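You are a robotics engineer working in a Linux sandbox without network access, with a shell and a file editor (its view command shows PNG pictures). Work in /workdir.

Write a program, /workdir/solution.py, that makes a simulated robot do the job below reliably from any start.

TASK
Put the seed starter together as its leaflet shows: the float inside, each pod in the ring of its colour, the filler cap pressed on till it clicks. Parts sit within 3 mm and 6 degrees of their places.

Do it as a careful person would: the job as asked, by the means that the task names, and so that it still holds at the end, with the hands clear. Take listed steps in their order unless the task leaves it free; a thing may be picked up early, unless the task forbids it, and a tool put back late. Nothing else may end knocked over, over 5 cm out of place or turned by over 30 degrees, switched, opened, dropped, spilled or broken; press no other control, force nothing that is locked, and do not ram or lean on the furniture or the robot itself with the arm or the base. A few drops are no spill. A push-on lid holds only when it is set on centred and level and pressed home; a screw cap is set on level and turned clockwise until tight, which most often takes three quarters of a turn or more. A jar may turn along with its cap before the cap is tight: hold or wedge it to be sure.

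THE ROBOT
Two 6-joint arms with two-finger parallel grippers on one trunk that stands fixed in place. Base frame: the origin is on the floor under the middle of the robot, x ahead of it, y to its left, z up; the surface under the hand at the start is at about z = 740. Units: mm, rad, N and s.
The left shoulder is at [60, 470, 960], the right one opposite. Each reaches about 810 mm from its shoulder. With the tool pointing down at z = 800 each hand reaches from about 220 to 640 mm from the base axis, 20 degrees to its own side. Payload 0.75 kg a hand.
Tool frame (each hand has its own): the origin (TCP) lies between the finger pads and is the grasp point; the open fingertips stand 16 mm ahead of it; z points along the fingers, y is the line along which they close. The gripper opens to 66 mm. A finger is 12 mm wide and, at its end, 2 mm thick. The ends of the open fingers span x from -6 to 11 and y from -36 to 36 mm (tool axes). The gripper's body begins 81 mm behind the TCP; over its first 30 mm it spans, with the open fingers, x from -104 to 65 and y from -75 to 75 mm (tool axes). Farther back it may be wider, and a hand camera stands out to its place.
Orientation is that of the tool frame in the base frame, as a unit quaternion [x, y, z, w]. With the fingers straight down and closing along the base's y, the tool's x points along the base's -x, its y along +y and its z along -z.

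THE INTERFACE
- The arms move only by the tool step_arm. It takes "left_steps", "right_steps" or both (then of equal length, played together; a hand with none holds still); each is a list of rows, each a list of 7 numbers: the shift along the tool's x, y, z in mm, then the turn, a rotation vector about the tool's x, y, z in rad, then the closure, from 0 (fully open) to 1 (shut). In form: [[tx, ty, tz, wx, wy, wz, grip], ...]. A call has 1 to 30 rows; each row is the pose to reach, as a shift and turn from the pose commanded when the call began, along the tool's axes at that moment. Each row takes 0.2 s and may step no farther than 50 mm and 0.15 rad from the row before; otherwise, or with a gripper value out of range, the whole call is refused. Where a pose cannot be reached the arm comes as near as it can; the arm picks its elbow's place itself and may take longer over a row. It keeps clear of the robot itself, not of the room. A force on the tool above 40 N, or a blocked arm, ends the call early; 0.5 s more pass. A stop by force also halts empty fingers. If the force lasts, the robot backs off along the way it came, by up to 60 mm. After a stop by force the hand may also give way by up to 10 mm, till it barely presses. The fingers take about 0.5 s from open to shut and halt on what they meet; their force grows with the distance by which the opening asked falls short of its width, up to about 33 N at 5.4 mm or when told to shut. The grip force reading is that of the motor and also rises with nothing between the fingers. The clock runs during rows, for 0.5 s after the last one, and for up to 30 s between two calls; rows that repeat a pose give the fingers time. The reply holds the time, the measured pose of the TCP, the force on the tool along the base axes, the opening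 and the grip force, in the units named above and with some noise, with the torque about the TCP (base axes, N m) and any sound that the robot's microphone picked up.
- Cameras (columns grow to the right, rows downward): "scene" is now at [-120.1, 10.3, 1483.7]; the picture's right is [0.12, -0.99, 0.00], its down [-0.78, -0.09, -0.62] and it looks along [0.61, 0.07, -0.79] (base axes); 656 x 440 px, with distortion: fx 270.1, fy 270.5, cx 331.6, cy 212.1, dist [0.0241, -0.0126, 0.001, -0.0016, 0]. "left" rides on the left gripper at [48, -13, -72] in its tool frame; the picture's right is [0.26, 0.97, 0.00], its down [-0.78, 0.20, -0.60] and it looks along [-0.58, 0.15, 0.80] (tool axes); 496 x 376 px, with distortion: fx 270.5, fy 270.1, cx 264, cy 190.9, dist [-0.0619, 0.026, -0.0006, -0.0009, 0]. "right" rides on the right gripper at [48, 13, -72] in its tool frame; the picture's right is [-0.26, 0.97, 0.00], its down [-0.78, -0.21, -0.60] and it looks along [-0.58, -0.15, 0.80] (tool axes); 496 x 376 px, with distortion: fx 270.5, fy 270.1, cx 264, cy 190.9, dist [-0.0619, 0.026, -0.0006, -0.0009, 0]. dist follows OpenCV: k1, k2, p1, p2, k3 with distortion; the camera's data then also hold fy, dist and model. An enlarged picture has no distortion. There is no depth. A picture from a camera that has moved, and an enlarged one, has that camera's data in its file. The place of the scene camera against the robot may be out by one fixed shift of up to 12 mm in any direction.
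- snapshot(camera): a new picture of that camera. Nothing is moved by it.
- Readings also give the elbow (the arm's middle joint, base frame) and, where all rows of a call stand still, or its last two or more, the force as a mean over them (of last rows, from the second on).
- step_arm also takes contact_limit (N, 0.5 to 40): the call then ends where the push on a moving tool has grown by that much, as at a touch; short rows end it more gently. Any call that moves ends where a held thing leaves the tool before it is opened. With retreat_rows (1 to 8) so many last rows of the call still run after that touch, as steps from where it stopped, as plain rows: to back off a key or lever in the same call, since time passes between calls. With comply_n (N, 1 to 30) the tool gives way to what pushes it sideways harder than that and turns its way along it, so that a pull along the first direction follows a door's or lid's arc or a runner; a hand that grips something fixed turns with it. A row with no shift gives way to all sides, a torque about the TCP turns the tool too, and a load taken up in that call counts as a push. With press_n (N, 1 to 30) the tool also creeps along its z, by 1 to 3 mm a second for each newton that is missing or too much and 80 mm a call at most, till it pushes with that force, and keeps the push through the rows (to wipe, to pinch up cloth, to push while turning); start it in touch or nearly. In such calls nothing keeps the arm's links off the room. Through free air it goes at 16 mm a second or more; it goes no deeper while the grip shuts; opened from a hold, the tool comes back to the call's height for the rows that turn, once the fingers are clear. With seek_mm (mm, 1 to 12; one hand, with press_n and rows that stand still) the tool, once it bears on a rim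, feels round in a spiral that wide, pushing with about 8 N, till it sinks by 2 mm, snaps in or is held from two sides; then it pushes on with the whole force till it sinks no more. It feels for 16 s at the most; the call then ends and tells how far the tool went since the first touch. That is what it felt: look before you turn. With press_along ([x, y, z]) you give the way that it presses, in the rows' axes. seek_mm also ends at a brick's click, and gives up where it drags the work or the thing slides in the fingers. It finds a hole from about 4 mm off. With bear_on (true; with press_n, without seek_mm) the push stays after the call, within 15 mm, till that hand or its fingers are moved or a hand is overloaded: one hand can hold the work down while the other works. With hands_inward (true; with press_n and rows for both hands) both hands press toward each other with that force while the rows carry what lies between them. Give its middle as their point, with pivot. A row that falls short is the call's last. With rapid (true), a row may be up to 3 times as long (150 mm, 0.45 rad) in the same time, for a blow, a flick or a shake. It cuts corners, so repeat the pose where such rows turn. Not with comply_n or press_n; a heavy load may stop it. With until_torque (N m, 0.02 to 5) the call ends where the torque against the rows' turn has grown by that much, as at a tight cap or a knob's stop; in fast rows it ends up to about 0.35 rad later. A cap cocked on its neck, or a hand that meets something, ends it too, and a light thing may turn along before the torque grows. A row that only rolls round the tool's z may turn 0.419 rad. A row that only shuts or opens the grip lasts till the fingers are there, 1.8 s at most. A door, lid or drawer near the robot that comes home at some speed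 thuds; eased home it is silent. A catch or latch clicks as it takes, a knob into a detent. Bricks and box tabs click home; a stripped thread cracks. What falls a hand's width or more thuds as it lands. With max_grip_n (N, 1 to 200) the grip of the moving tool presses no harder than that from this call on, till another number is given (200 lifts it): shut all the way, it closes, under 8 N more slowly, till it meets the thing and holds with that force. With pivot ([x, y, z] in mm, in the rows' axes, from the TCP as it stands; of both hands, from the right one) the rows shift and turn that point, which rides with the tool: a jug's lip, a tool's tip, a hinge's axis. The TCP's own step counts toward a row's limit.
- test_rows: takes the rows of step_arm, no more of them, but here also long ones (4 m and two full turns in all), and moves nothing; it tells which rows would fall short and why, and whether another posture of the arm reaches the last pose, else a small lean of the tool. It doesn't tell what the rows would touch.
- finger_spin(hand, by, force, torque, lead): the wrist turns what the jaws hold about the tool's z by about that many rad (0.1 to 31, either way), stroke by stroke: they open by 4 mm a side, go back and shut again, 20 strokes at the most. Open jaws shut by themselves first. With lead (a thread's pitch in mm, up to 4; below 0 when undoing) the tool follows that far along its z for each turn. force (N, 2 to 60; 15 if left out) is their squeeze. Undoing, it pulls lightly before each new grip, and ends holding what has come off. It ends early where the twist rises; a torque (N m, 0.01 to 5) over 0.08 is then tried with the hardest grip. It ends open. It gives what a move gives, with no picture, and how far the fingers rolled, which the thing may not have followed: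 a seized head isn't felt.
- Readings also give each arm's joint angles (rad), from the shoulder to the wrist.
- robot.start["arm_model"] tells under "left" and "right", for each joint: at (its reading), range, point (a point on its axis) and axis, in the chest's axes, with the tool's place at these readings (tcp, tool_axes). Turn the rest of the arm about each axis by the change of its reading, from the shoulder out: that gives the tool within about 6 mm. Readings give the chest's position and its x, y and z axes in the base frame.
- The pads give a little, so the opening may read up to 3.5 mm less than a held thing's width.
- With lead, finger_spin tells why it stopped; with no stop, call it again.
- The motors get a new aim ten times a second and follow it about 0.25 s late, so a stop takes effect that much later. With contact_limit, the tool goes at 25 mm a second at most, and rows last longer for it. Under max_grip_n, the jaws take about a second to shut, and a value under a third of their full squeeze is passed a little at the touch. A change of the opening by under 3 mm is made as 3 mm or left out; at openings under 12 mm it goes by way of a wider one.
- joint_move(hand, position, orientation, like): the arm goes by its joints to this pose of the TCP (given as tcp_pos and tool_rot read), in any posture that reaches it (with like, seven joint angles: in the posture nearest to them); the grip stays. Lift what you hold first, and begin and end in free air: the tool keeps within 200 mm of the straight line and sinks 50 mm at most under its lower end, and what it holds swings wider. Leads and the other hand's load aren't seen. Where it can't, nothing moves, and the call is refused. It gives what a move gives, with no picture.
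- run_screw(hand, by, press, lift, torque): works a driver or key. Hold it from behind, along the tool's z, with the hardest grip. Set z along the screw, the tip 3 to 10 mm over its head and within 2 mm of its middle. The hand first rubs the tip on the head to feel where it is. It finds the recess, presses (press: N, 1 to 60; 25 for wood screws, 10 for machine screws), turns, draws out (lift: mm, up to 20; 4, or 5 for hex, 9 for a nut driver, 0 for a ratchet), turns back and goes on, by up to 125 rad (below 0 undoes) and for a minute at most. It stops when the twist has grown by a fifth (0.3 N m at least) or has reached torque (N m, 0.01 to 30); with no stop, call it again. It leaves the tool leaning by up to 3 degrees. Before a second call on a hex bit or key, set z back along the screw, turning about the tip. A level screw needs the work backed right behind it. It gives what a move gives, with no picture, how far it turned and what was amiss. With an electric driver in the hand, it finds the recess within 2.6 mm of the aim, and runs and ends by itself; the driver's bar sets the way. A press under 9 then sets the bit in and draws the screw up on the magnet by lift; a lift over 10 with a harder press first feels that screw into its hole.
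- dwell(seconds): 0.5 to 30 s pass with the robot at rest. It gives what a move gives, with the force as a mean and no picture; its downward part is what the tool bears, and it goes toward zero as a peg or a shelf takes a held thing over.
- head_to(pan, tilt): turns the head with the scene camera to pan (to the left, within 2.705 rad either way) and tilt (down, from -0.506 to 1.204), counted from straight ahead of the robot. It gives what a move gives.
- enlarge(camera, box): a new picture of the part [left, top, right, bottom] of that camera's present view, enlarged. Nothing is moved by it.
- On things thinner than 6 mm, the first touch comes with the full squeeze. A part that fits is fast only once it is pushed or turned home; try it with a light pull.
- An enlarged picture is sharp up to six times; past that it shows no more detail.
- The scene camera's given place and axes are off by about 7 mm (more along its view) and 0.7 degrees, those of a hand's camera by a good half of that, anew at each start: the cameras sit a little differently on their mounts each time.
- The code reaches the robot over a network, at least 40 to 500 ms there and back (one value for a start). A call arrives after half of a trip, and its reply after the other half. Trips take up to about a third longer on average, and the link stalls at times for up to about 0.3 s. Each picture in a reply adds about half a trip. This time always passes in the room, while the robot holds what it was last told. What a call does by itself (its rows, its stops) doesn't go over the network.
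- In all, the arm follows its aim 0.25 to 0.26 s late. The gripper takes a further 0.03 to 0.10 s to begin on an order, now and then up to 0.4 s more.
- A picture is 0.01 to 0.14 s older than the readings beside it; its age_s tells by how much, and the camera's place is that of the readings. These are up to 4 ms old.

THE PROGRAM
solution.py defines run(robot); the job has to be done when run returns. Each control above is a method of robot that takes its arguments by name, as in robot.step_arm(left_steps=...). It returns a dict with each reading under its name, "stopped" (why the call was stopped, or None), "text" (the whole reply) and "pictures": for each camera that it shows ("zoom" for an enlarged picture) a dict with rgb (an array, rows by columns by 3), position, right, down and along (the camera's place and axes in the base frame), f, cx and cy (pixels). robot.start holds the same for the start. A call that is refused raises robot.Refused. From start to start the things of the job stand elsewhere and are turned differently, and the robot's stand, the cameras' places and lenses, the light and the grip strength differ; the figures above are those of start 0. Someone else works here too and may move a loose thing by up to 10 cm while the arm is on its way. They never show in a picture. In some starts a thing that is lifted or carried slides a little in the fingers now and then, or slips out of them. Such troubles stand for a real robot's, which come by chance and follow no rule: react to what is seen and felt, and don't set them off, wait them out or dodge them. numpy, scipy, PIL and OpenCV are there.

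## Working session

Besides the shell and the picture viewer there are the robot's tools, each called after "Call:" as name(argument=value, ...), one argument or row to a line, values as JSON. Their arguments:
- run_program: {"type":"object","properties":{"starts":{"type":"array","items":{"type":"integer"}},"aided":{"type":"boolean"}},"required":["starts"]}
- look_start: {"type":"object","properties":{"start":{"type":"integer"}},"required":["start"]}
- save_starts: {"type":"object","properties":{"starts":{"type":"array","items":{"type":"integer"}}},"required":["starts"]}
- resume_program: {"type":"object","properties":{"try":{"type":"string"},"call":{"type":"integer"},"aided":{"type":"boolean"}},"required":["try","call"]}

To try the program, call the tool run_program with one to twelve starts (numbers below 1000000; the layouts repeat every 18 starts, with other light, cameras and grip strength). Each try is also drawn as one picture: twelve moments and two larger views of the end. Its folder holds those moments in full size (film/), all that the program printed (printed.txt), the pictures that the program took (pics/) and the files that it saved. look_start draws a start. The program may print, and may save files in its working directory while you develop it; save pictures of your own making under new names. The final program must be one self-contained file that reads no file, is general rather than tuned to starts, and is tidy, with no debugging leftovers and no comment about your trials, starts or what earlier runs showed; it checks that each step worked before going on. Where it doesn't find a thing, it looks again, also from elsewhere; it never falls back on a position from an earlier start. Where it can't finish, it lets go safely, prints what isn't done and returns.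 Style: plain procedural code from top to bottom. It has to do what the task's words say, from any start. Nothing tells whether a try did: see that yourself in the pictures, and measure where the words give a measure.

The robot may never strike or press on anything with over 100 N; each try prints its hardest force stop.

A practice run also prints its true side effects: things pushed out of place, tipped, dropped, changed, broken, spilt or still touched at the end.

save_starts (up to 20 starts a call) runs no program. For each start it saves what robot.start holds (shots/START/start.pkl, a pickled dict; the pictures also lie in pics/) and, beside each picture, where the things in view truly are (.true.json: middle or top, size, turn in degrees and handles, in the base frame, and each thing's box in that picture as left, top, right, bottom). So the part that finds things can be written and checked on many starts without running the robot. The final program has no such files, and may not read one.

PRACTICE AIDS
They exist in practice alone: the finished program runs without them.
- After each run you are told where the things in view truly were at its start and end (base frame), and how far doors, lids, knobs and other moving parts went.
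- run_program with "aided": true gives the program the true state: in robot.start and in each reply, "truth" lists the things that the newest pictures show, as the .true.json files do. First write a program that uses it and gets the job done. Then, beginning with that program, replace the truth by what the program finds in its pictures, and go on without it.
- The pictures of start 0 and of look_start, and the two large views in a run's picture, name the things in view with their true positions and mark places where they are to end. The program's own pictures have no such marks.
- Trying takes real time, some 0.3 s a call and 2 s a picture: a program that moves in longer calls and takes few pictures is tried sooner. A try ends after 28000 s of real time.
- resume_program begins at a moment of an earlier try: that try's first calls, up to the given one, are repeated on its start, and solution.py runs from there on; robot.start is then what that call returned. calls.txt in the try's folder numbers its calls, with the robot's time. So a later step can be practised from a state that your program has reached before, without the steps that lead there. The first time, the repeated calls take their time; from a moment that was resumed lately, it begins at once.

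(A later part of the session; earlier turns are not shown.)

```bash
cd /workdir; cat src/40_parts.py src/50_views.py
```

```text
# ---------------------------------------------------------------- the parts (origin under the middle, x to the back)

TABLE = 740.0
COLOURS = ("red", "yellow", "blue")
RINGS = [(x, y) for x in (42, -42) for y in (103, 37, -29)]
TRAY_HOLES = [(x, y) for x in (34, -34) for y in (95, 27, -41)]


def block(x, half, z, corner, bevel, rim=None, lines=None, hides=True):
    """A box with rounded upright corners and bevelled edges."""
    profile = [(0, z[0]), (corner - bevel, z[0]), (corner, z[0] + bevel), (corner, z[1] - bevel),
               (corner - bevel, z[1]), (0, z[1])]
    return solid(profile, (x, 0, 0), (half[0] - corner, half[1] - corner), rim, lines, hides=hides)


def dark_patch(x, half, z):
    return solid([(0.2, z), (0.01, z)], (x, 0, 0.05), half, lines={1: ("light", 1)}, hides=False)


def shape_of(kind, colour=None, seated=False):
    if kind == "tank":
        wall = [(0, 0), (8.5, 0), (8.5, 84.5), (8, 85), (5.5, 85), (5.5, 4), (0, 4)]
        ledge = [(0, 70), (0.1, 70), (0.1, 75.3), (0, 75.3)]
        guide = [(15.2, 4), (19.6, 4), (19.6, 23.6), (15.2, 23.6), (15.2, 4)]
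        return [solid(wall, core=(76.5, 136.5), lines={3: ("light", -1), 4: ("faint", 1)}),
                solid([(0, -0.7), (8.5, -0.7), (8.5, 80)], core=(76.5, 136.5), rim="any", hides=False),
                *[solid(ledge, (x, 0, 0), (2.9, 132), lines={2: ("faint", -1)}) for x in (-79, 79)],
                solid(guide, (40, -100, 0), lines={2: ("light", -1), 3: ("light", 1)}),
                block(104, (19.5, 23.5), (0, 74.5), 3, 0.5, lines={4: ("light", -1)}),
                dark_patch(104, (8.7, 11.5), 74.5)]
    if kind == "deck":
        rings = [solid([(26.4, 6), (21.4, 6)], (x, y, 0.25), lines={0: (c, -1), 1: not seated and (c, 1)}, hides=False)
                 for (x, y), c in zip(RINGS, colour or ["light"] * 6)]
        return [block(0, (80, 140), (0, 6), 6, 0.6, None if seated else "dark"), block(0, (6, 25), (6, 28), 2, 1),
                solid([(12, 6), (15.7, 6), (15.7, 16.6), (12, 16.6), (12, 6)], (-36, -100, 0))] + rings
    if kind == "lamp":
        return [block(0, (25.2, 120), (0, 21), 5.5, 1.8, "light"), block(55, (40, 14), (2.5, 21), 5.5, 1.8, "light"),
                block(104, (17.3, 18.2), (0, 26), 5.5, 0.8, "light"), dark_patch(0, (6.1, 100.3), 21),
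                dark_patch(104, (5.2, 8.2), 26)]
    if kind == "tray":
        return [block(0, (60.3, 130.3), (0, 24), 10, 0.8, lines={4: ("any", -1)})]
    if kind == "post":
        tenon = [(0, 180), (1.55, 180), (1.55, 203), (0.05, 206), (0, 206)]
        return [block(0, (8, 11), (0, 180), 0.3, 0.1, "any", {3: ("any", 1)}),
                solid(tenon, core=(3.5, 6.5), rim="any", lines={2: ("any", 1), 3: ("any", 1)})]
    if kind == "pod":  # once it is seated, its outline is lost against the ring
        body = [(0, 0), (14.2, 0), (18.7, 45.6), (22, 45.6), (22, 59), (18.2, 59), (18.2, 63), (16.5, 66), (15, 66), (0, 66)]
        return [solid(body, rim=None if seated else colour, lines={8: ("light" if seated else colour, 1)}),
                solid(body, lines={4: ("any", 1), 7: ("any", 1)}, hides=False, fine=True)]
    if kind == "dome":
        return [solid([(0, 2.7), (21.4, 2.7), (21.4, 21), (14, 30), (0, 30)], rim="pale"),
                solid([(0, 0), (21.4, 0), (21.4, 2.7), (0, 2.7)], rim="any", lines={2: ("dark", 1)}, fine=True)]
    if kind == "cap":
        body = [(0, 0), (20.1, 0), (20.1, 15.2), (18.4, 18), (0, 18)]
        return [solid(body, rim="teal"), solid(body, lines={2: ("any", 1), 3: ("any", 1)}, hides=False, fine=True)]
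    return [solid([(0, 0), (12.5, 0), (14, 1.5), (14, 25), (12.8, 26.5), (6, 26.5), (6, 94), (3, 100), (0, 100)],
                  rim="orange")]


# Rough bodies for keeping clear: (x, y, half length in x, in y, corner radius, bottom, top).
BULK = {
    "tank": [(0, 0, 85, 145, 8, 0, 4), (40, -100, 20, 20, 20, 4, 24), (104, 0, 20, 24, 3, 0, 75),
             *[(x, 0, 3, 145, 0, 4, 85) for x in (-82, 82)], *[(0, y, 85, 3, 0, 4, 85) for y in (-142, 142)]],
    "deck": [(0, 0, 80, 140, 6, 0, 6), (0, 0, 6, 25, 2, 6, 28), (-36, -100, 16, 16, 16, 6, 17)],
    "lamp": [(0, 0, 25, 120, 5, 0, 21), (55, 0, 40, 14, 5, 2, 21), (104, 0, 18, 18, 5, 0, 26)],
    "tray": [(0, 0, 60, 130, 10, 0, 24)],
    "post": [(0, 0, 8, 11, 0, 0, 206)],
    "pod": [(0, 0, 15, 15, 15, 0, 77), (0, 0, 18, 18, 18, 25, 64), (0, 0, 22, 22, 22, 46, 59)],
    "dome": [(0, 0, 21.5, 21.5, 21.5, 0, 21), (0, 0, 16, 16, 16, 0, 31)],
    "cap": [(0, 0, 20, 20, 20, 0, 18)],
    "float": [(0, 0, 14, 14, 14, 0, 27), (0, 0, 6, 6, 6, 0, 100)],
}
TOPS = dict(tank=(4, 85), deck=(6,), tray=(24,), lamp=(21,))  # the levels on which a part may land
# How a part may lie after a fall: tipped and rolled (degrees), and how high its origin is then.
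FALLS = dict(pod=[(80, 0, 14)], float=[(96, 0, 16.5)], dome=[(90, 0, 21.4), (180, 0, 30)], cap=[(90, 0, 20)],
             post=[(90, 0, 8), (90, 90, 11)])


def finger_edges(gap):
    """The edges of both fingers that their camera sees, in the tool's frame."""
    edges = []
    for side in (-1, 1):
        front, back, root, knuckle = np.array([(9.3, 0.5, 17.7), (-0.85, 0, 17.1), (-20.2, 5.3, -36.6),
                                               (17.5, 18.9, -24.5)]) * (1, side, 1) + (0, side * gap / 2, 0)
        edges += [wire(front, back, (0, -side, 1), "dark"), wire(back, root, (-1, -side, 0), "dark"),
                  wire(front, knuckle, (1, side, 1), "dark")]
    return edges


def gripper_pieces(gap):
    """Corners of the convex pieces of a gripper in the tool's frame: two fingers, then the body."""
    finger = np.array([(10, 0, 17.7), (-1.5, 0, 17.7), (10, 2.5, 16), (-1.5, 2.5, 16), (-25, 6, -50), (-22, 26, -50),
                       (20, 24, -35), (15, 6, -37), (24, 26, -47), (24, 7, -56), (24, 28, -56)], float)
    fingers = [finger * (1, side, 1) + (0, side * gap / 2, 0) for side in (-1, 1)]
    box = np.array([(x, y, z) for x in (0, 1) for y in (0, 1) for z in (0, 1)])
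    return fingers + [low + box * np.subtract(high, low) for low, high in
                      [((-28, -gap / 2 - 30, -85), (28, gap / 2 + 30, -50)), ((-104, -75, -111), (65, 75, -81)),
                       ((30, -28, -100), (68, 28, -64)), ((-45, -45, -230), (45, 45, -111))]]


# ---------------------------------------------------------------- taking pictures

SCENE = dict(level=False)
PARK = np.array([0, 0.1, 1.5, 0, 1.45, 0])


def cover_arms(view, own=None):
    """Marks what the grippers and arms hide."""
    cover = np.zeros(view["image"].shape[:2], np.uint8)
    cube = np.array([(x, y, z) for x in (-1, 1) for y in (-1, 1) for z in (-1, 1)])
    for hand in HANDS:
        held = ARM[hand]["held"]
        gap = ARM[hand]["how"]["width"] if held else ARM[hand]["gap"]
        pieces = [apply(tool(hand), piece) for piece in gripper_pieces(gap)[:2 if hand == own else None]]
        if own is None:
            q = ARM[hand]["q"]
            links = [SHOULDER[hand], SHOULDER[hand] + rz(q[0]) @ ry(q[1]) @ UPPER_ARM, apply(tool(hand), (0, 0, -HAND))]
            pieces += [np.vstack([a + 35 * cube, b + 35 * cube]) for a, b in zip(links, links[1:])]
        for piece in pieces:
            local = apply(inv(view["T"]), piece)
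            if local[:, 2].min() > 3:
                pixels = to_pixels(view, local)
                cv2.fillConvexPoly(cover, cv2.convexHull(np.round(pixels).astype(np.int32)), 1)
    view["cover"] = cv2.dilate(cover, np.ones((7, 7), np.uint8))
    return view


def scene_box(robot, centre, width):
    """An enlarged picture of the scene camera, round a pixel of its whole picture."""
    size = np.array(SCENE["whole"]["image"].shape[1::-1])
    half = size * np.clip(width / size[0], 1 / 6, 1) / 2
    centre = np.clip(centre, half, size - half)
    box = [int(value) for value in (*(centre - half), *(centre + half))]
    view = make_view(robot.enlarge(camera="scene", box=box)["pictures"]["zoom"])
    view["T"] = SCENE["fix"] @ view["T"]
    return cover_arms(view)


def zoom(robot, point, span=300):
    """An enlarged picture of the scene camera, span mm wide, round a point."""
    whole = SCENE["whole"]
    return scene_box(robot, project(whole, point), span * whole["f"][0] / apply(inv(whole["T"]), point)[2])


def flattened(views):
    """Pictures from one eye, redrawn as one picture of the table, as if the camera looked straight down."""
    eye = views[0]["T"][:3, 3]
    x, y = np.meshgrid(980 - np.arange(840.0), 680 - np.arange(1360.0), indexing="ij")
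    ground = np.stack([x, y, np.full(x.shape, TABLE)], axis=-1).reshape(-1, 3)
    image, hidden, best = np.zeros(x.shape + (3,), np.float32), np.ones(x.shape, np.uint8), np.zeros(x.shape)
    for view in views:
        pixels = project(view, ground).reshape(x.shape + (2,))
        margin = np.minimum(pixels, np.array(view["image"].shape[1::-1]) - 1 - pixels).min(axis=-1)
        better = margin > best
        image[better] = sample(view["image"], pixels)[better]
        hidden[better] = sample(view["cover"], pixels)[better]
        best = np.maximum(best, margin)
    return dict(T=pose(eye, [[0, -1, 0], [-1, 0, 0], [0, 0, -1]]), f=np.full(2, eye[2] - TABLE), dist=[0] * 5,
                centre=np.array([680 - eye[1], 980 - eye[0]]), image=image, cover=hidden)


def overview(robot):
    """The whole table, from six enlarged pictures of the scene camera."""
    corners = project(SCENE["whole"], [(190, 560, TABLE), (190, -560, TABLE), (980, 0, TABLE)])
    low, size = corners.min(axis=0), np.ptp(corners, axis=0)
    return flattened([scene_box(robot, low + size * (column / 6, row), 0.36 * size[0])
                      for row in (0.26, 0.74) for column in (1, 3, 5)])


def hand_view(robot, hand):
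    view = make_view(robot.snapshot(camera=hand)["pictures"][hand])
    view["T"] = tool(hand) @ ARM[hand]["mount"]
    return cover_arms(view, hand)


def find_mount(robot, hand):
    """Finds how the hand's camera sits on the gripper, from the edges of the open fingers. The lightest of all
    pictures so far is kept for each pixel, so that only the fingers stay dark."""
    view = make_view(robot.snapshot(camera=hand)["pictures"][hand])
    view["image"] = ARM[hand]["backdrop"] = np.maximum(view["image"], ARM[hand]["backdrop"])
    view["T"] = inv(ARM[hand]["read"]) @ view["T"]
    fingers = [(finger_edges(ARM[hand]["gap"]), pose())]
    edges = edges_in_view(view, fingers, pose(), pitch=10)
    _, normals = edge_pixels(view, pose(), edges)
    shifts = np.stack(np.meshgrid(*[np.arange(-16, 17, 2.0)] * 3), axis=-1).reshape(-1, 1, 3)
    pixels = project(view, (edges[0] + shifts).reshape(-1, 3)).reshape(len(shifts), -1, 2)
    light = np.clip(cv2.GaussianBlur(view["image"].max(axis=-1), (0, 0), 1.5), 30, 130) / 100
    score = (sample(light, pixels + 4 * normals) - sample(light, pixels - 4 * normals)).mean(axis=1)
    best = max((fit(view, fingers, pose(shift[0]), [5, 5, 5, 0.4, 0.4, 0.4], spreads=(6, 4, 3, 2, 1, 1))
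                for shift in shifts[np.argsort(-score)[:8]]), key=lambda found: found["share"])
    ARM[hand]["mount"] = inv(best["T"]) @ view["T"]
    note("mount", hand, best["share"], best["strength"], difference(best["T"], pose()) / DEGREES)  #D
    return best["share"] > 0.95


def go_to_joints(robot, hand, stations):
    """Goes through the given joint angles at travelling speed."""
    stations = np.array([ARM[hand]["q"], *stations])
    fine = np.vstack([np.linspace(a, b, 12)[:-1] for a, b in zip(stations, stations[1:])] + [stations[-1]])
    tips = np.array([forward(hand, q)[:3, 3] for q in fine])
    rows = np.maximum(np.linalg.norm(np.diff(tips, axis=0), axis=1) / 34,
                      np.abs(np.diff(fine, axis=0) / [1, 1, 1, 1.3, 1.3, 1.3]).max(axis=1) / 0.075)
    rows = np.r_[0, np.cumsum(rows + 1e-6)]
    marks = eased(int(rows[-1]) + 2) * rows[-1]
    follow(robot, hand, np.stack([np.interp(marks, rows, column) for column in fine.T], axis=1))


def begin(robot):
    """Opens the hands, parks the arms and gets to know the hands' cameras."""
    for hand in HANDS:
        ARM[hand] = dict(errors=np.zeros(18), spread=np.diag(ERRORS ** 2), base=pose(), tip=pose(), shift=np.zeros(3),
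                         twist=np.eye(3), lag=JOINT_LAG.copy(), held=None, backdrop=0, clicked=False, sightings=0)
        ARM[hand]["seen at"] = pose()
    take_in(robot.start)
    for hand, inward in zip(HANDS, (-1, 1)):
        take_command(robot, hand)
        set_jaws(robot, hand, 66)
        find_mount(robot, hand)
        for turn in (0, 0.3, 0.6):
            go_to_joints(robot, hand, [PARK + (inward * turn, 0, 0, 0, 0, 0)])
            if find_mount(robot, hand):
                break
        if turn:
            go_to_joints(robot, hand, [PARK])
```

```bash
cd /workdir; cat src/60_world.py
```

```text
# ---------------------------------------------------------------- where the things are

THINGS = []
KIT = [("tank", None), ("deck", None), ("tray", None), ("post", None), ("lamp", None), ("float", None), ("cap", None),
       *[("pod", colour) for colour in COLOURS * 2], *[("dome", None)] * 6]
ROUND = ("float", "cap", "pod", "dome")
SEEN = dict(tank=0.5, deck=0.55, lamp=0.55, tray=0.7, post=0.68, float=0.55, cap=0.55, pod=0.5, dome=0.55)
STANDING = [10, 10, 0.7, 0.4, 0.4, 4]
LOOSE = [8, 8, 5, 8, 8, 10]
AREA = ((200, 780), (-560, 560))


def one(kind):
    return next(thing for thing in THINGS if thing["kind"] == kind)


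def name_of(thing):
    return f"{thing['colour']} pod" if thing["kind"] == "pod" else thing["kind"]


def known(*but):
    return [thing for thing in THINGS if thing["T"] is not None and not any(thing is other for other in but)]


def shapes(things, frame=np.eye(4)):
    return [(thing["shape"], inv(frame) @ thing["T"]) for thing in things]


def load_of(base):
    """A thing with all that sits in or on it."""
    return [base] + [part for thing in THINGS if thing["on"] is base for part in load_of(thing)]


def assembly():
    return load_of(one("tank"))


def places(thing):
    """The free places of a part in the seed starter: (the thing that takes it, its pose there)."""
    kind, tank, deck, post = thing["kind"], one("tank"), one("deck"), one("post")
    spots = []
    if kind in ("float", "deck", "post"):
        spots = [(tank, {"float": (40, -100, 8), "deck": (0, 0, 77), "post": (104, 0, 40)}[kind])]
    elif kind == "cap" and deck["on"]:
        spots = [(deck, (-36, -100, 6.3))]
    elif kind == "pod" and deck["on"]:
        spots = [(deck, (x, y, -39.6)) for (x, y), colour in zip(RINGS, deck["colour"]) if colour == thing["colour"]]
    elif kind == "dome":
        spots = [(pod, (0, 0, 59)) for pod in known() if pod["kind"] == "pod" and pod["on"]]
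    elif kind == "lamp" and post["on"]:
        spots = [(post, (-104, 0, 180))]
    spots = [(base, base["T"] @ pose(spot)) for base, spot in spots]
    taken = [other["T"][:3, 3] for other in known(thing) if other["kind"] == kind]
    return [(base, T) for base, T in spots if all(norm(T[:3, 3] - p) > 20 for p in taken)]


def distance(points, things):
    """The least distance of points from the rough bodies of things."""
    least = np.inf
    for thing in things:
        x, y, z = apply(inv(thing["T"]), points).T
        for cx, cy, hx, hy, r, low, high in BULK[thing["kind"]]:
            dx, dy = np.abs(x - cx) - hx + r, np.abs(y - cy) - hy + r
            side = np.hypot(np.maximum(dx, 0), np.maximum(dy, 0)) + np.minimum(np.maximum(dx, dy), 0) - r
            up = np.maximum(low - z, z - high)
            least = min(least, np.where((side > 0) & (up > 0), np.hypot(side, up), np.maximum(side, up)).min())
    return least


@cache
def skin(kind):
    """Points all over the rough body of a kind of thing."""
    points = []
    for x, y, hx, hy, r, low, high in BULK[kind]:
        base, way = outline(np.array([hx - r, hy - r], float), r, 12)
        for z in np.linspace(low, high, int((high - low) / 15) + 2):
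            points += [np.c_[base + way * r + (x, y), np.full(len(way), z)], [(x, y, z)]]
        grid = np.mgrid[-1:1:(hx // 10 + 1) * 1j, -1:1:(hy // 10 + 1) * 1j].reshape(2, -1).T
        points.append(np.c_[grid * (hx - r, hy - r) + (x, y), np.full(len(grid), low)])
    return np.vstack(points)


def edge_maps(view, colour):
    """Two maps at a third of the size that tell the direction of edges of a colour."""
    if colour not in view.setdefault("maps", {}):
        small = cv2.resize(view["image"], None, fx=1 / 3, fy=1 / 3, interpolation=cv2.INTER_AREA)
        value = np.log(small + 15) / 0.4 if colour == "any" else likeness(small, colour)[..., None]
        gy, gx = np.gradient(np.atleast_3d(cv2.GaussianBlur(value.astype(np.float32), (0, 0), 0.9)), axis=(0, 1))
        size = (np.sqrt(np.mean(gx * gx + gy * gy, axis=-1)) + 0.05) / view.get("changed", 1)
        if colour == "any":
            view["maps"][colour] = [np.mean(m, axis=-1) / size ** 2 for m in (gx * gx - gy * gy, 2 * gx * gy)]
        else:
            view["maps"][colour] = [-g[..., 0] / size for g in (gx, gy)]
    return view["maps"][colour]


def likely_poses(view, shape, attitudes, cell, area):
    """Searches a flattened picture for a shape in the given attitudes (poses over the origin), cell by cell of
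    an area. Gives (score, pose) for each likely pose."""
    found = []
    blank = dict(view, cover=None)
    counts = [max(1, round((high - low) / cell)) for low, high in area]
    half = np.array([(high - low) / count / 2 for (low, high), count in zip(area, counts)])
    for index in np.ndindex(*counts):
        middle = np.array(area)[:, 0] + (2 * np.array(index) + 1) * half
        for attitude in attitudes:
            T = shifted(attitude, (*middle, 0))
            edges = edges_in_view(blank, [(shape, pose())], T)
            if len(edges[0]) < 12:
                continue
            pixels, normals = edge_pixels(view, T, edges)
            level = apply(T, edges[0])[:, 2].mean()
            scale = view["f"][0] / (view["T"][2, 3] - level) / 3
            reach = (half[::-1] * scale).astype(int) + 2
            spots = np.round((pixels - 1) / 3).astype(int)
            low, high = spots.min(axis=0), spots.max(axis=0) + 1
            score = 0
            for colour in set(edges[3]):
                pick = edges[3] == colour
                nx, ny = normals[pick].T
                weights = (nx * nx - ny * ny, 2 * nx * ny) if colour == "any" else (nx, ny)
                for image, weight in zip(edge_maps(view, colour), weights):
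                    stamp = np.zeros((high - low)[::-1], np.float32)
                    np.add.at(stamp, tuple((spots[pick] - low).T[::-1]), weight / len(spots))
                    patch = cv2.getRectSubPix(image, tuple(map(int, high - low + 2 * reach)),
                                              tuple(map(float, (low + high - 1) / 2)))
                    score = score + cv2.matchTemplate(patch, stamp, cv2.TM_CCORR)
            for row, column in np.argwhere((score >= cv2.dilate(score, np.ones((9, 9)))) & (score > 0.15)):
                found.append((score[row, column] * len(spots) ** 0.5,
                              shifted(T, np.r_[reach[::-1] - (row, column), 0] / scale)))
    return found


def ranked(options):
    return [option for _, option in sorted(options, key=lambda pair: -pair[0])]


def fit_thing(view, thing, T, sigma, search=0.0):
    group, others = [(thing["shape"], pose())], shapes(known(thing))
    found = fit_from_afar(view, group, T, sigma, others, search) if search else fit(view, group, T, sigma, others)
    found["good"] = found["share"] > SEEN[thing["kind"]] and found["count"] > 10
    return found


def middle_of(kind, T):
    return apply(T, skin(kind).mean(axis=0))


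def hidden(view, thing, T):
    """The share of a thing at T that other things would hide."""
    points = apply(T, skin(thing["kind"]))
    return crossed(points, view["T"][:3, 3] - points, shapes(known(thing))).mean()


def vacant(view, thing, T, within):
    """Whether a thing can be at T: no other fills that room, but for those that it sits within, and none of its
    own kind shows at that place of the picture."""
    kind, eye = thing["kind"], view["T"][:3, 3]
    ray = unit(middle_of(kind, T) - eye)
    return distance(apply(T, skin(kind)), known(thing, *within)) > -9 and all(
        norm(np.cross(middle_of(kind, other["T"]) - eye, ray)) > 14 for other in known(thing) if other["kind"] == kind)


def unlike(T, poses):
    return all(norm(difference(T, other) / DEGREES) > 9 for other in poses)


def best_fit(view, thing, guesses, sigma, search, tries=6, within=()):
    """The best good fit of a thing, or None, from the first few guesses that are vacant."""
    results, tried = [], []
    for T in guesses:
        if len(tried) < tries and unlike(T, tried) and vacant(view, thing, T, within):
            tried.append(T)
            found = fit_thing(view, thing, T, sigma, search)
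            if found["good"] and unlike(found["T"], thing["disproved"]) and vacant(view, thing, found["T"], within):
                results.append(found)
                if found["share"] > 0.85 and tries < 10:
                    break
    return max(results, key=weight_of, default=None)


def read_rings(view):
    """Reads the colours of the deck's rings."""
    deck = one("deck")
    turn = np.linspace(0, 2 * np.pi, 40)
    circles = np.array([np.c_[x + 24 * np.cos(turn), y + 24 * np.sin(turn), np.full(40, 6)] for x, y in RINGS])
    rgb = sample(view["image"], project(view, apply(deck["T"], circles.reshape(-1, 3))).reshape(6, 40, 2))
    votes = np.array([likeness(rgb, colour).mean(axis=1) for colour in COLOURS * 2])
    deck["colour"] = [COLOURS[k % 3] for k in linear_sum_assignment(-votes.T)[1]]
    deck["shape"] = shape_of("deck", deck["colour"], bool(deck["on"]))
    note("rings", deck["colour"])  #D


def level_scene(robot, things):
    """Corrects the scene camera's given pose, so that things which stand on the table come out level on it."""
    eye = SCENE["whole"]["T"][:3, 3]
    sure, pull = np.diag(1 / (np.array([7, 7, 8, 0.7, 0.7, 0.7]) * DEGREES) ** 2), np.zeros(6)
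    for thing in things:
        view = zoom(robot, thing["T"][:3, 3] + (0, 0, 30), 380)
        found = fit_thing(view, thing, thing["T"], [9, 9, 9, 1, 1, 2], 6)
        if found["good"]:
            thing["T"] = found["T"]
            effect = np.eye(6)
            effect[:3, 3:] = np.cross(np.eye(3), found["T"][:3, 3] - eye).T
            level = pose((*found["T"][:2, 3], TABLE), rz(yaw_of(found["T"])))
            weight = effect[2:5].T @ np.linalg.inv(np.linalg.inv(found["sure"])[2:5, 2:5])
            sure += weight @ effect[2:5]
            pull += weight @ difference(level, found["T"])[2:5]
    step = np.linalg.solve(sure, pull)
    SCENE.update(fix=nudged(pose(eye), step) @ pose(-eye), level=True)
    SCENE["whole"]["T"] = SCENE["fix"] @ SCENE["whole"]["T"]
    for thing in known():
        thing["T"] = SCENE["fix"] @ thing["T"]
    note("level", step / DEGREES)  #D


def standing(kind, level=TABLE, widest=180):
    turns = np.radians([0] if kind in ROUND else np.arange(-widest, widest, 3))
    return [pose((0, 0, level), rz(turn)) for turn in turns]


def lying(kind, level, turns):
    return [pose((0, 0, level + height), rz(turn) @ ry(np.radians(tip)) @ rz(np.radians(roll)))
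            for tip, roll, height in FALLS.get(kind, []) for turn in (turns if tip < 180 else [0])]


def seek_standing(view, thing, area, cell):
    """Looks for a thing in the tray, then upright on the table."""
    kind, tray = thing["kind"], one("tray")
    found = None
    if kind in ("pod", "post") and tray["T"] is not None:
        holes = [(x, y, 7) for x, y in TRAY_HOLES] if kind == "pod" else [(19.5, -105, 4)]
        found = best_fit(view, thing, [tray["T"] @ pose(hole) for hole in holes], [3, 3, 1, 1, 1, 1], 4, 6, [tray])
    for widest in [180] if kind in ROUND else [48, 180] if kind != "post" else []:
        if not found:
            guesses = likely_poses(view, thing["shape"], standing(kind, widest=widest), cell, area)
            found = best_fit(view, thing, ranked(guesses), STANDING if SCENE["level"] else [10, 10, 10, 1, 1, 4], 5,
                             6 if kind in ROUND else 9)
    return found


def changes(view, before):
    """A flattened picture in which those edges count most that an earlier one from the same eye did not show."""
    if before is None or norm(view["T"] - before["T"]) > 1:
        return view
    now, then = [np.log(cv2.resize(v["image"], None, fx=1 / 3, fy=1 / 3, interpolation=cv2.INTER_AREA) + 15)
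                 for v in (view, before)]
    change = cv2.dilate(np.abs(now - then - np.median(now - then, axis=(0, 1))).max(axis=-1), np.ones((3, 3)))
    return dict(view, maps={}, changed=np.clip(change / 0.25, 0.2, 1))


def seek_fallen(view, thing, area, cell):
    """Looks for a part in any way that it may have come to rest: on the table, on other things, or askew at
    its seat."""
    kind, grounds, guesses = thing["kind"], [(TABLE, area)], []
    for other in known(thing, *in_hands()):
        corners = apply(other["T"], skin(other["kind"]))
        grounds += [(other["T"][2, 3] + top, np.c_[corners.min(axis=0), corners.max(axis=0)][:2])
                    for top in TOPS.get(other["kind"], ())]
    news, turns = changes(view, thing["before"]), np.radians(np.arange(0, 360, 10 if kind in ROUND else 4))
    for level, area in grounds:
        guesses += likely_poses(news, thing["shape"], standing(kind, level) + lying(kind, level, turns), cell, area)
    results = [best_fit(view, thing, ranked(guesses), LOOSE, 5, 20)]
    for base, place in places(thing):
        if norm(place[:3, 3] - thing["last"]) < 60:
            askew = [place @ pose(R=rz(turn)) @ pose((aside, 0, 4), ry(tilt)) @ pose(R=rz(-turn))
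                     for turn in np.arange(0, 6.2, 0.78) for aside, tilt in ((5, -0.2), (16, 0.4))]
            results.append(best_fit(view, thing, askew, LOOSE, 5, 16, assembly()))
    found = max(results, key=weight_of)
    if found and hidden(view, thing, found["T"]) > 0.4:
        thing["last"] = middle_of(kind, found["T"])
        return None
    return found if found and found["count"] > 18 else None


def seek(view, thing, area=AREA):
    """Looks for a thing where it belongs, then standing, then fallen. Tells whether it was found."""
    kind = thing["kind"]
    for base, place in places(thing) if thing["handled"] else []:
        found = best_fit(view, thing, [place], [1.5, 1.5, 1, 1, 1, 1], 0, within=assembly())
        if found and norm(difference(found["T"], place)[:3]) < 3:
            thing.update(T=place, on=base, shape=shape_of(kind, thing["colour"], seated=True))
            return True
    cell = (view["T"][2, 3] - TABLE) / (3 if kind in ROUND else 0.6)
    found, fallen = seek_standing(view, thing, area, cell), None
    if kind not in ("tank", "tray") and SCENE["level"] and (not found or thing["handled"] and found["share"] < 0.8):
        fallen = seek_fallen(view, thing, area, cell)
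    thing["fallen"] = weight_of(fallen) > 1.1 * weight_of(found)
    found = fallen if thing["fallen"] else found
    if found:
        thing["T"] = found["T"]
        note("found", name_of(thing), found["T"][:3, 3], found["T"][:3, 2], np.degrees(yaw_of(found["T"])), found["share"], found["count"], found["strength"], thing["fallen"])  #D
    return bool(found)


def best_attitude(view, thing, tilts, search):
    """The best fit of a fallen part in a close picture, tried from the given tilts off its supposed attitude."""
    kind = thing["kind"]
    middle = pose(middle_of(kind, pose()))
    swings = [tilt * rz(turn)[0] for tilt in np.radians(tilts) for turn in np.arange(0, 6.2, 0.78) if kind in ROUND]
    guesses = [thing["T"] @ middle @ pose(R=rot(swing)) @ inv(middle) for swing in [np.zeros(3), *swings]]
    best = fit_thing(view, thing, thing["T"], LOOSE, search)
    if best["share"] < 0.85:
        best = max((fit_thing(view, thing, T, LOOSE, search) for T in guesses), key=weight_of)
    note("attitude", name_of(thing), best["T"][:3, 3], best["T"][:3, 2], best["share"], best["visible"])  #D
    return best


def examine(robot, thing):
    """Looks closely at how a fallen part lies."""
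    view = zoom(robot, middle_of(thing["kind"], thing["T"]), 300)
    found = best_attitude(view, thing, (25, 50, 90, 130, 170), 6)
    if found["good"] and found["count"] > 40:
        thing["T"] = found["T"]
    keep_picture(view)  #D


def forget(thing):
    """Takes it that a thing is no longer where it was."""
    thing.update(last=thing["T"][:3, 3], before=SCENE["overview"], T=None, on=None, searches=0,
                 shape=shape_of(thing["kind"], thing["colour"]))


def first_survey(robot, pan):
    """Finds the tank and the deck, levels the scene camera by them, and then finds the rest."""
    THINGS[:] = [dict(kind=kind, colour=colour, shape=shape_of(kind, colour), T=None, on=None, handled=False,
                      fallen=False, last=MIDDLE, before=None, searches=0, disproved=[]) for kind, colour in KIT]
    take_in(robot.head_to(pan=pan, tilt=0.85))
    SCENE.update(whole=make_view(robot.snapshot(camera="scene")["pictures"]["scene"]), fix=pose())
    view = overview(robot)
    if not (seek(view, one("tank")) and seek(view, one("deck"))):
        raise Setback("the tank or the deck is not seen")
    level_scene(robot, known())
    view["T"] = SCENE["fix"] @ view["T"]
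    read_rings(view)
    for thing in THINGS:
        if thing["T"] is None:
            seek(view, thing)
    SCENE["overview"] = view


def move_along(things, motion):
    for thing in things:
        thing["T"] = motion @ thing["T"]


def refit_assembly(view, search, margin):
    """Finds the tank, with what is in it, near its last place. It counts as moved if that fits better by a margin."""
    parts, T = assembly(), one("tank")["T"]
    group, others = shapes(parts, T), shapes(known(*parts))
    found = still = fit(view, group, T, [0.3, 0.3, 0.1, 0.05, 0.05, 0.1], others, spreads=(1,))
    if still["share"] < 0.8:
        moved = fit_from_afar(view, group, T, [10, 10, 0.3, 0.1, 0.1, 4], others, search)
        found = moved if weight_of(moved) > margin * weight_of(still) else still
        note("assembly", difference(moved["T"], T) / DEGREES, still["share"], moved["share"], weight_of(moved) / (weight_of(still) + 1e-3), found is moved)  #D
    if found["share"] > 0.35:
        move_along(parts, found["T"] @ inv(T))
    return found["share"] > 0.35


def seek_assembly(view):
    """Looks all over the table for the tank with what is in it."""
    parts, frame = assembly(), one("tank")["T"]
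    group = shapes(parts, frame)
    whole = dict(one("tank"), shape=[dict(piece, frame=T @ piece["frame"]) for shape, T in group for piece in shape])
    for part in parts:
        part["T"] = None
    found = seek(view, whole)
    for part, (_, T) in zip(parts, group):
        part["T"] = whole["T"] @ T
    return found


def in_hands():
    return [ARM[hand]["held"] for hand in HANDS if ARM[hand]["held"]]


def survey(robot):
    """Checks that everything is where it was, and looks for what is not."""
    view = overview(robot)
    if not refit_assembly(view, 15, 1.05) and not seek_assembly(view):
        raise Setback("the tank is not seen")
    for thing in assembly()[1:]:
        if len(load_of(thing)) == 1 and not (thing["kind"] == "float" and one("deck")["on"]):
            found = fit_thing(view, thing, thing["T"], [1, 1, 0.5, 0.5, 0.5, 1])
            if found["share"] < 0.4 and found["visible"] > 20:
                note("lost from its seat", name_of(thing), found["share"])  #D
                forget(thing)
    for thing in known(*assembly(), *in_hands()):
        found = fit_thing(view, thing, thing["T"], [2, 2, 0.5, 0.5, 0.5, 1])
        if found["good"]:
            thing["T"] = found["T"]
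        elif found["visible"] > 14:
            note("lost", name_of(thing), found["share"])  #D
            forget(thing)
    for thing in THINGS:
        if thing["T"] is None:
            seek(view, thing)
    SCENE["overview"] = view
```

```bash
cd /workdir; cat src/70_moves.py
```

```text
# ---------------------------------------------------------------- moving clear of things

PINCH = np.array([3.5, 0, 12])  # where the fingertips meet a thing, in the tool's frame


def hand_points(gap):
    """Points all over a gripper, in the tool's frame."""
    along = np.linspace(0, 1, 7)[:, None, None, None]
    points = np.vstack([(piece + along * (piece[:, None] - piece)).reshape(-1, 3) for piece in gripper_pieces(gap)])
    cells = np.round(points / np.where(points[:, 2:] > -40, 4, 12))
    return points[np.unique(np.c_[cells, points[:, 2] > -40], axis=0, return_index=True)[1]]


def clearance(points, T, things):
    """How far points that ride with the tool at T stay from the things, the table and the robot's own plate."""
    points = apply(T, points)
    near = [thing for thing in things if norm(thing["T"][:2, 3] - T[:2, 3]) < (260 if thing["kind"] in ROUND else 400)]
    return min(distance(points, near), points[:, 2].min() - TABLE,
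               np.maximum(points[:, 0] - 175, points[:, 2] - 836).min())


def raised(hand, T, height):
    """The pose lifted to a height, and drawn in toward the shoulder as far as the arm's reach needs."""
    T = shifted(T, (0, 0, max(height - T[2, 3], 0)))
    inward = unit((SHOULDER[hand] - T[:3, 3]) * (1, 1, 0))
    return min((shifted(T, inward * way) for way in range(0, 240, 15)), key=lambda P: max(strain(hand, P), 0.98))


def travel(robot, hand, goal):
    """Takes the tool to a true pose, by the lowest way that keeps it and its load clear."""
    arm = ARM[hand]
    if norm(goal[:3, 3] - tool(hand)[:3, 3]) > 120:
        arm.update(shift=np.zeros(3), twist=np.eye(3))
    start, points, things = tool(hand), hand_points(arm["gap"]), known(arm["held"])
    if arm["held"]:
        points = np.vstack([points, apply(arm["hold"], skin(arm["held"]["kind"]))])
    ends = [(T[:3, 3], clearance(points, T, things)) for T in (start, goal)]
    routes = []
    for height in np.arange(min(start[2, 3], goal[2, 3]), 1160, 30):
        stations = [joints(hand, T)[0] for T in (start, raised(hand, start, height), raised(hand, goal, height), goal)]
        spare = 0
        for a, b in zip(stations, stations[1:]):
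            for q in np.linspace(a, b, int(np.abs(b - a).max() / 0.04) + 2)[1:]:
                T = true_pose(hand, forward(hand, q))
                need = min(25, *[room - 2 + 0.3 * norm(T[:3, 3] - end) for end, room in ends])
                spare = min(spare, clearance(points, T, things) - need)
        routes.append((spare, stations[1:]))
        if spare > -3:
            break
    spare, stations = max(routes, key=lambda route: route[0])
    note("travel", hand, goal[:3, 3], "height", height, "spare", spare, [round(room) for _, room in ends])  #D
    go_to_joints(robot, hand, stations)


def parked(hand):
    return np.abs(ARM[hand]["q"] - PARK).max() < 0.08


def park(robot, hand):
    if not parked(hand):
        travel(robot, hand, true_pose(hand, forward(hand, PARK)))


def vantages(hand, point, headings, leans, ways, up=0.0):
    """Tool poses from which its camera shows a point, so far up from the middle of its picture: (how far, pose)."""
    points, found = hand_points(66), []
    for heading, lean, way in product(headings, leans, ways):
        R = rz(heading) @ ry(-np.radians(lean)) @ np.diag([-1, 1, -1])
        T = pose(point, R) @ pose(-apply(ARM[hand]["mount"], (0, -up * way, way)))
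        if strain(hand, T) < 0.9 and clearance(points, T, known(*in_hands())) > 30:
            found.append((way - lean, T))
    return [T for _, T in sorted(found, key=lambda option: option[0])]


def watch(robot, hand, point, busy):
    """Brings a free hand to where its camera shows a point from the side, well off the busy points."""
    points, busy = hand_points(66), cKDTree(busy)
    for T in vantages(hand, point, [-np.sign(SHOULDER[hand][1]) * np.pi / 2], (10, 20, 30), range(170, 330, 20)):
        if busy.query(apply(T, points))[0].min() > 45:
            ARM[hand]["grip"] = 0.0
            return travel(robot, hand, T)


def look_over(robot, hand, point, leans=(0, 15, 30)):
    """Brings a free hand to where its camera shows the table round a point. Tells whether it could."""
    heading = np.arctan2(*(point - SHOULDER[hand])[1::-1])
    options = [T for T in vantages(hand, point, [heading], leans, range(260, 460, 30), 0.3) if T[2, 3] > TABLE + 160]
    if options:
        ARM[hand]["grip"] = 0.0
        travel(robot, hand, options[0])
    return bool(options)


# ---------------------------------------------------------------- looking from the hand


def locate(robot, hand):
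    """Takes a picture with the hand's camera, and corrects the tool's pose by the known things in it."""
    view, held, T = hand_view(robot, hand), ARM[hand]["held"], tool(hand)
    centre, sigma = pose(apply(T, (0, 0, 20))), doubt(hand)
    group, others = shapes(known(held), centre), shapes([held] if held else [])
    shift, turn = max(sigma[0], 2.5), np.radians(max(sigma[3], 0.8))
    results = []
    for search, rise, roll in ((0, 0, 0), (1, 0, 0), (0, 1.3, 0), (0, -1.3, 0), (1, 0, 1.3), (1, 0, -1.3), (1, 0, 2.6),
                               (1, 0, -2.6)):
        guess = nudged(centre, np.r_[0, 0, rise * shift, T[:3, 2] * roll * turn])
        found = fit(view, group, guess, sigma, others, search * 2.5 * np.hypot(shift, 300 * turn),
                    (min(2 * shift, 10), 5, 4, 3, 2, 2))
        surprise = norm(difference(found["T"], centre) / np.repeat([shift, turn], 3))
        results.append((found["share"] * found["strength"] * (1 - 0.01 * surprise ** 2), found))
        if found["share"] > 0.75 and found["count"] > 100 * len(results) ** 0.5 or found["visible"] < 30:
            break
    best = max(results, key=lambda result: result[0])[1]
    note("locate", len(results), sigma[2:4], difference(centre, best["T"]) / DEGREES, best["share"], best["count"])  #D
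    view["score"] = best
    if best["share"] > 0.55 and best["count"] > 50:
        correct(hand, centre @ inv(best["T"]) @ T)
        ARM[hand]["seen at"] = shifted(ARM[hand]["read"], (0, 0, min(15 * sigma[0], 50)))
        view["T"] = tool(hand) @ ARM[hand]["mount"]
    return view


def surplus(scores, share):
    """How many more edge points agree than a share of them."""
    return sum((score["share"] - share) * score["visible"] for score in scores)


def sighted(hand, motion, scores):
    """Corrects a tool's pose by what its camera showed, and learns from it if the fit was a clear one."""
    T = motion @ tool(hand)
    if sum(score["count"] for score in scores) > 100 and surplus(scores, 0.62) > 0:
        learn(hand, T)
    correct(hand, T)


def get_bearings(robot, hand):
    """Learns an arm's errors from well above the table, before it comes near anything."""
    large = [thing["T"][:3, 3] for thing in known() if thing["kind"] in ("tank", "deck", "tray", "lamp")]
    large.sort(key=lambda point: norm(point - SHOULDER[hand]))
    for point, leans in zip(large * 2, [(0, 10), (30, 20)] * 3):
        if ARM[hand]["sightings"] < 3 and look_over(robot, hand, point, leans):
            view = locate(robot, hand)
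            sighted(hand, pose(), [view["score"]])
            keep_picture(view, hand)  #D
    park(robot, hand)
    if not ARM[hand]["sightings"]:
        raise Setback(f"the {hand} hand's camera does not show the things as it should")


def search_by_hand(robot, thing):
    """Looks for a lost part from the hands, at a few more places each time, beginning where it last was."""
    grid = [np.array([x, y, TABLE]) for x in (280, 460, 640) for y in range(-450, 451, 180)]
    points = [np.r_[thing["last"][:2], TABLE], *sorted(grid, key=lambda point: norm(point - thing["last"]))]
    for point in points[thing["searches"]:][:4]:
        thing["searches"] += 1
        hand = min(HANDS, key=lambda hand: norm(point - SHOULDER[hand]))
        if thing["T"] is None and look_over(robot, hand, point):
            view = locate(robot, hand)
            keep_picture(view, hand)  #D
            seek(flattened([view]), thing, point[:2, None] + (-150, 150))
            park(robot, hand)


def motions(steps, centre):
    return [nudged(centre, step) @ inv(centre) for step in steps]


def look_at(robot, hand, thing):
    """Finds a standing thing and the tool against each other."""
    view = locate(robot, hand)
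    parts = assembly() if thing["kind"] == "tank" else [thing]
    centre, rest = thing["T"], known(*parts)
    found = fit(view, shapes(parts, centre), centre, [3, 3, 2, 1, 1, 1], shapes(rest))
    if thing["fallen"]:
        found = best_attitude(view, thing, (25, 50), 15)
    elif found["share"] < 0.6:
        moved = fit_from_afar(view, shapes(parts, centre), centre, [8, 8, 1, 0.5, 0.5, 3], shapes(rest), 12)
        found = max(found, moved, key=weight_of)
    sure = LOOSE if thing["fallen"] else [4, 4, 1, 0.5, 0.5, 2]
    sights = [(view, shapes(parts, centre), shapes(rest), (-1, 1), 3),
              (view, shapes(rest, centre), shapes(parts), (-1, 0), 3)]
    beliefs = [belief_of(doubt(hand), tool(hand), centre), belief_of(sure, centre, centre)]
    steps, _, scores = adjust(sights, centre, beliefs, [np.zeros(6), difference(found["T"], centre)], (2.5, 2, 1.5, 1.5))
    note("look_at", name_of(thing), *(steps / DEGREES), [(round(s["share"], 2), s["count"]) for s in scores])  #D
    keep_picture(view, hand)  #D
    if scores[0]["share"] < 0.45:
        if thing["fallen"]:
            thing["disproved"].append(centre)
            forget(thing)
        raise Setback(f"the {name_of(thing)} is not where it was")
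    tool_motion, motion = motions(steps, centre)
    sighted(hand, tool_motion, scores)
    move_along(parts, motion)
    keep_picture(view, hand)  #D


# How far the parts that carry others may have moved unseen (3 x mm, 3 x degrees).
PLAY = dict(tank=[0.5, 0.5, 0.2, 0.1, 0.1, 0.2], deck=[1, 1, 0.3, 0.1, 0.1, 0.4], pod=[1, 1, 0.4, 0.7, 0.7, 0.1],
            post=[0.5, 0.5, 1, 0.6, 0.6, 1])


SLIDE = np.array([3, 1, 3, 2, 5, 2])  # how a held thing may slide and swing between the fingers


def slide_seen(view, thing, grip):
    """The step by which a held thing has slid or swung between the fingers, if their camera clearly shows one."""
    centre = thing["T"]
    sight, belief = (view, shapes([thing], centre), (), [1], np.inf), belief_of(SLIDE, grip, centre)
    results = []
    for guess in [None, *product((0,), (0, -5), (0, 8, -8, 16, -16)), *product((0,), (-10, -15, 5, 10), (0,)),
                  (0, 0, 25), (0, 0, -25), (-5, 0, 0), (5, 0, 0)]:
        along, rise, swing = guess or (0, 0, 0)
        start = nudged(grip, np.r_[grip[:3, 0] * along + (0, 0, rise), grip[:3, 1] * np.radians(swing)])
        steps, _, (score,) = adjust([sight], centre, [belief], [difference(start @ inv(grip) @ centre, centre)],
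                                    (5, 3, 2, 1.5, 1) if guess else (2, 1.5, 1))
        evidence = score["visible"] * (score["strength"] - 0.1) * (1 - 0.004 * steps[0] @ belief @ steps[0])
        if not guess or score["share"] > 0.5:
            results.append((evidence * (1 if guess else 1.5), steps[0]))
        if not guess and score["share"] > 0.7:
            break
    note("  slides", [round(r[0]) for r in results])  #D
    return max(results, key=lambda result: result[0])[1]


def check_hold(hand, view):
    """Sees how the held thing lies between the fingers."""
    arm = ARM[hand]
    arm["held"]["T"] = nudged(arm["held"]["T"], slide_seen(view, arm["held"], tool(hand) @ pose(PINCH)))
    arm["hold"] = inv(tool(hand)) @ arm["held"]["T"]


def layers(base):
    """The things that carry one another from the tank up to base, each with all that moves only as it does."""
    found, above = [], []
    while base:
        found.insert(0, [part for part in load_of(base) if not any(part is other for other in above)])
        base, above = base["on"], load_of(base)
    return found


def observe(robot, hand, thing, base):
    """Finds a part, held or just let go, the tool and the part's base against each other: from that hand, from the
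    head, and from the other hand if it is watching."""
    arm, helper, groups = ARM[hand], OTHER[hand], layers(base)
    held = arm["held"] is thing
    scene = zoom(robot, (thing["T"][:3, 3] + one("tank")["T"][:3, 3] + (0, 0, 80)) / 2, 440)
    if not refit_assembly(scene, 10, 1.6):
        raise Setback("the tank is not where it was")
    by_tool, by_slide, by_helper, *by_play = np.eye(3 + len(groups))
    by_group = np.cumsum(by_play, axis=0)
    eyes = [(locate(robot, hand), by_tool), (scene, 0)]
    if not parked(helper):
        eyes.append((locate(robot, helper), by_helper))
    if held:
        check_hold(hand, eyes[0][0])
    grip, centre = tool(hand) @ pose(PINCH), thing["T"]
    beliefs = [belief_of(doubt(hand), grip, centre),
               belief_of(0.6 * SLIDE, grip, centre) if held else belief_of([2, 2, 2, 3, 3, 2], centre, centre),
               belief_of(doubt(helper), tool(helper), centre),
               *[belief_of(PLAY[group[0]["kind"]], group[0]["T"], centre) for group in groups]]
    sights = [(view, shapes([thing], centre), shapes(known(thing)), held * by_tool + by_slide - eye_moves, widest)
              for (view, eye_moves), widest in zip(eyes, (2 if held else 6, 5, 8))]
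    sights += [(view, shapes(group, centre), shapes(known(*group)), moves - eye_moves, widest)
               for group, moves in zip(groups, by_group) for (view, eye_moves), widest in zip(eyes, (3, 2, 4))]
    steps, _, scores = adjust(sights, centre, beliefs, np.zeros((len(beliefs), 6)), WIDE)
    note("observe", *(steps[[0, 1, -1]] / DEGREES), [(round(s["share"], 2), s["count"]) for s in scores])  #D
    keep_picture(eyes[0][0], hand), keep_picture(scene)  #D
    bearings = [scores[len(eyes) + k::len(eyes)] for k in range(len(eyes))]
    if max(score["share"] * (score["count"] > 8) for score in scores[:len(eyes)]) < 0.4:
        raise Setback(f"the {name_of(thing)} is not seen where it should be")
    if surplus(bearings[0], 0.45) < -30:
        raise Setback(f"the {hand} hand's camera does not show the tank as it should")
    tool_motion, slide, helper_motion = motions(steps[:3], centre)
    thing["T"] = slide @ centre
    arm["hold"] = inv(tool(hand)) @ thing["T"]
    sighted(hand, tool_motion, bearings[0])
    if not parked(helper):
        sighted(helper, helper_motion, bearings[2])
        keep_picture(eyes[2][0], helper)  #D
    for group, motion in zip(groups, motions(by_group @ steps, centre)):
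        move_along(group, motion)
    keep_picture(eyes[0][0], hand), keep_picture(scene)  #D
```

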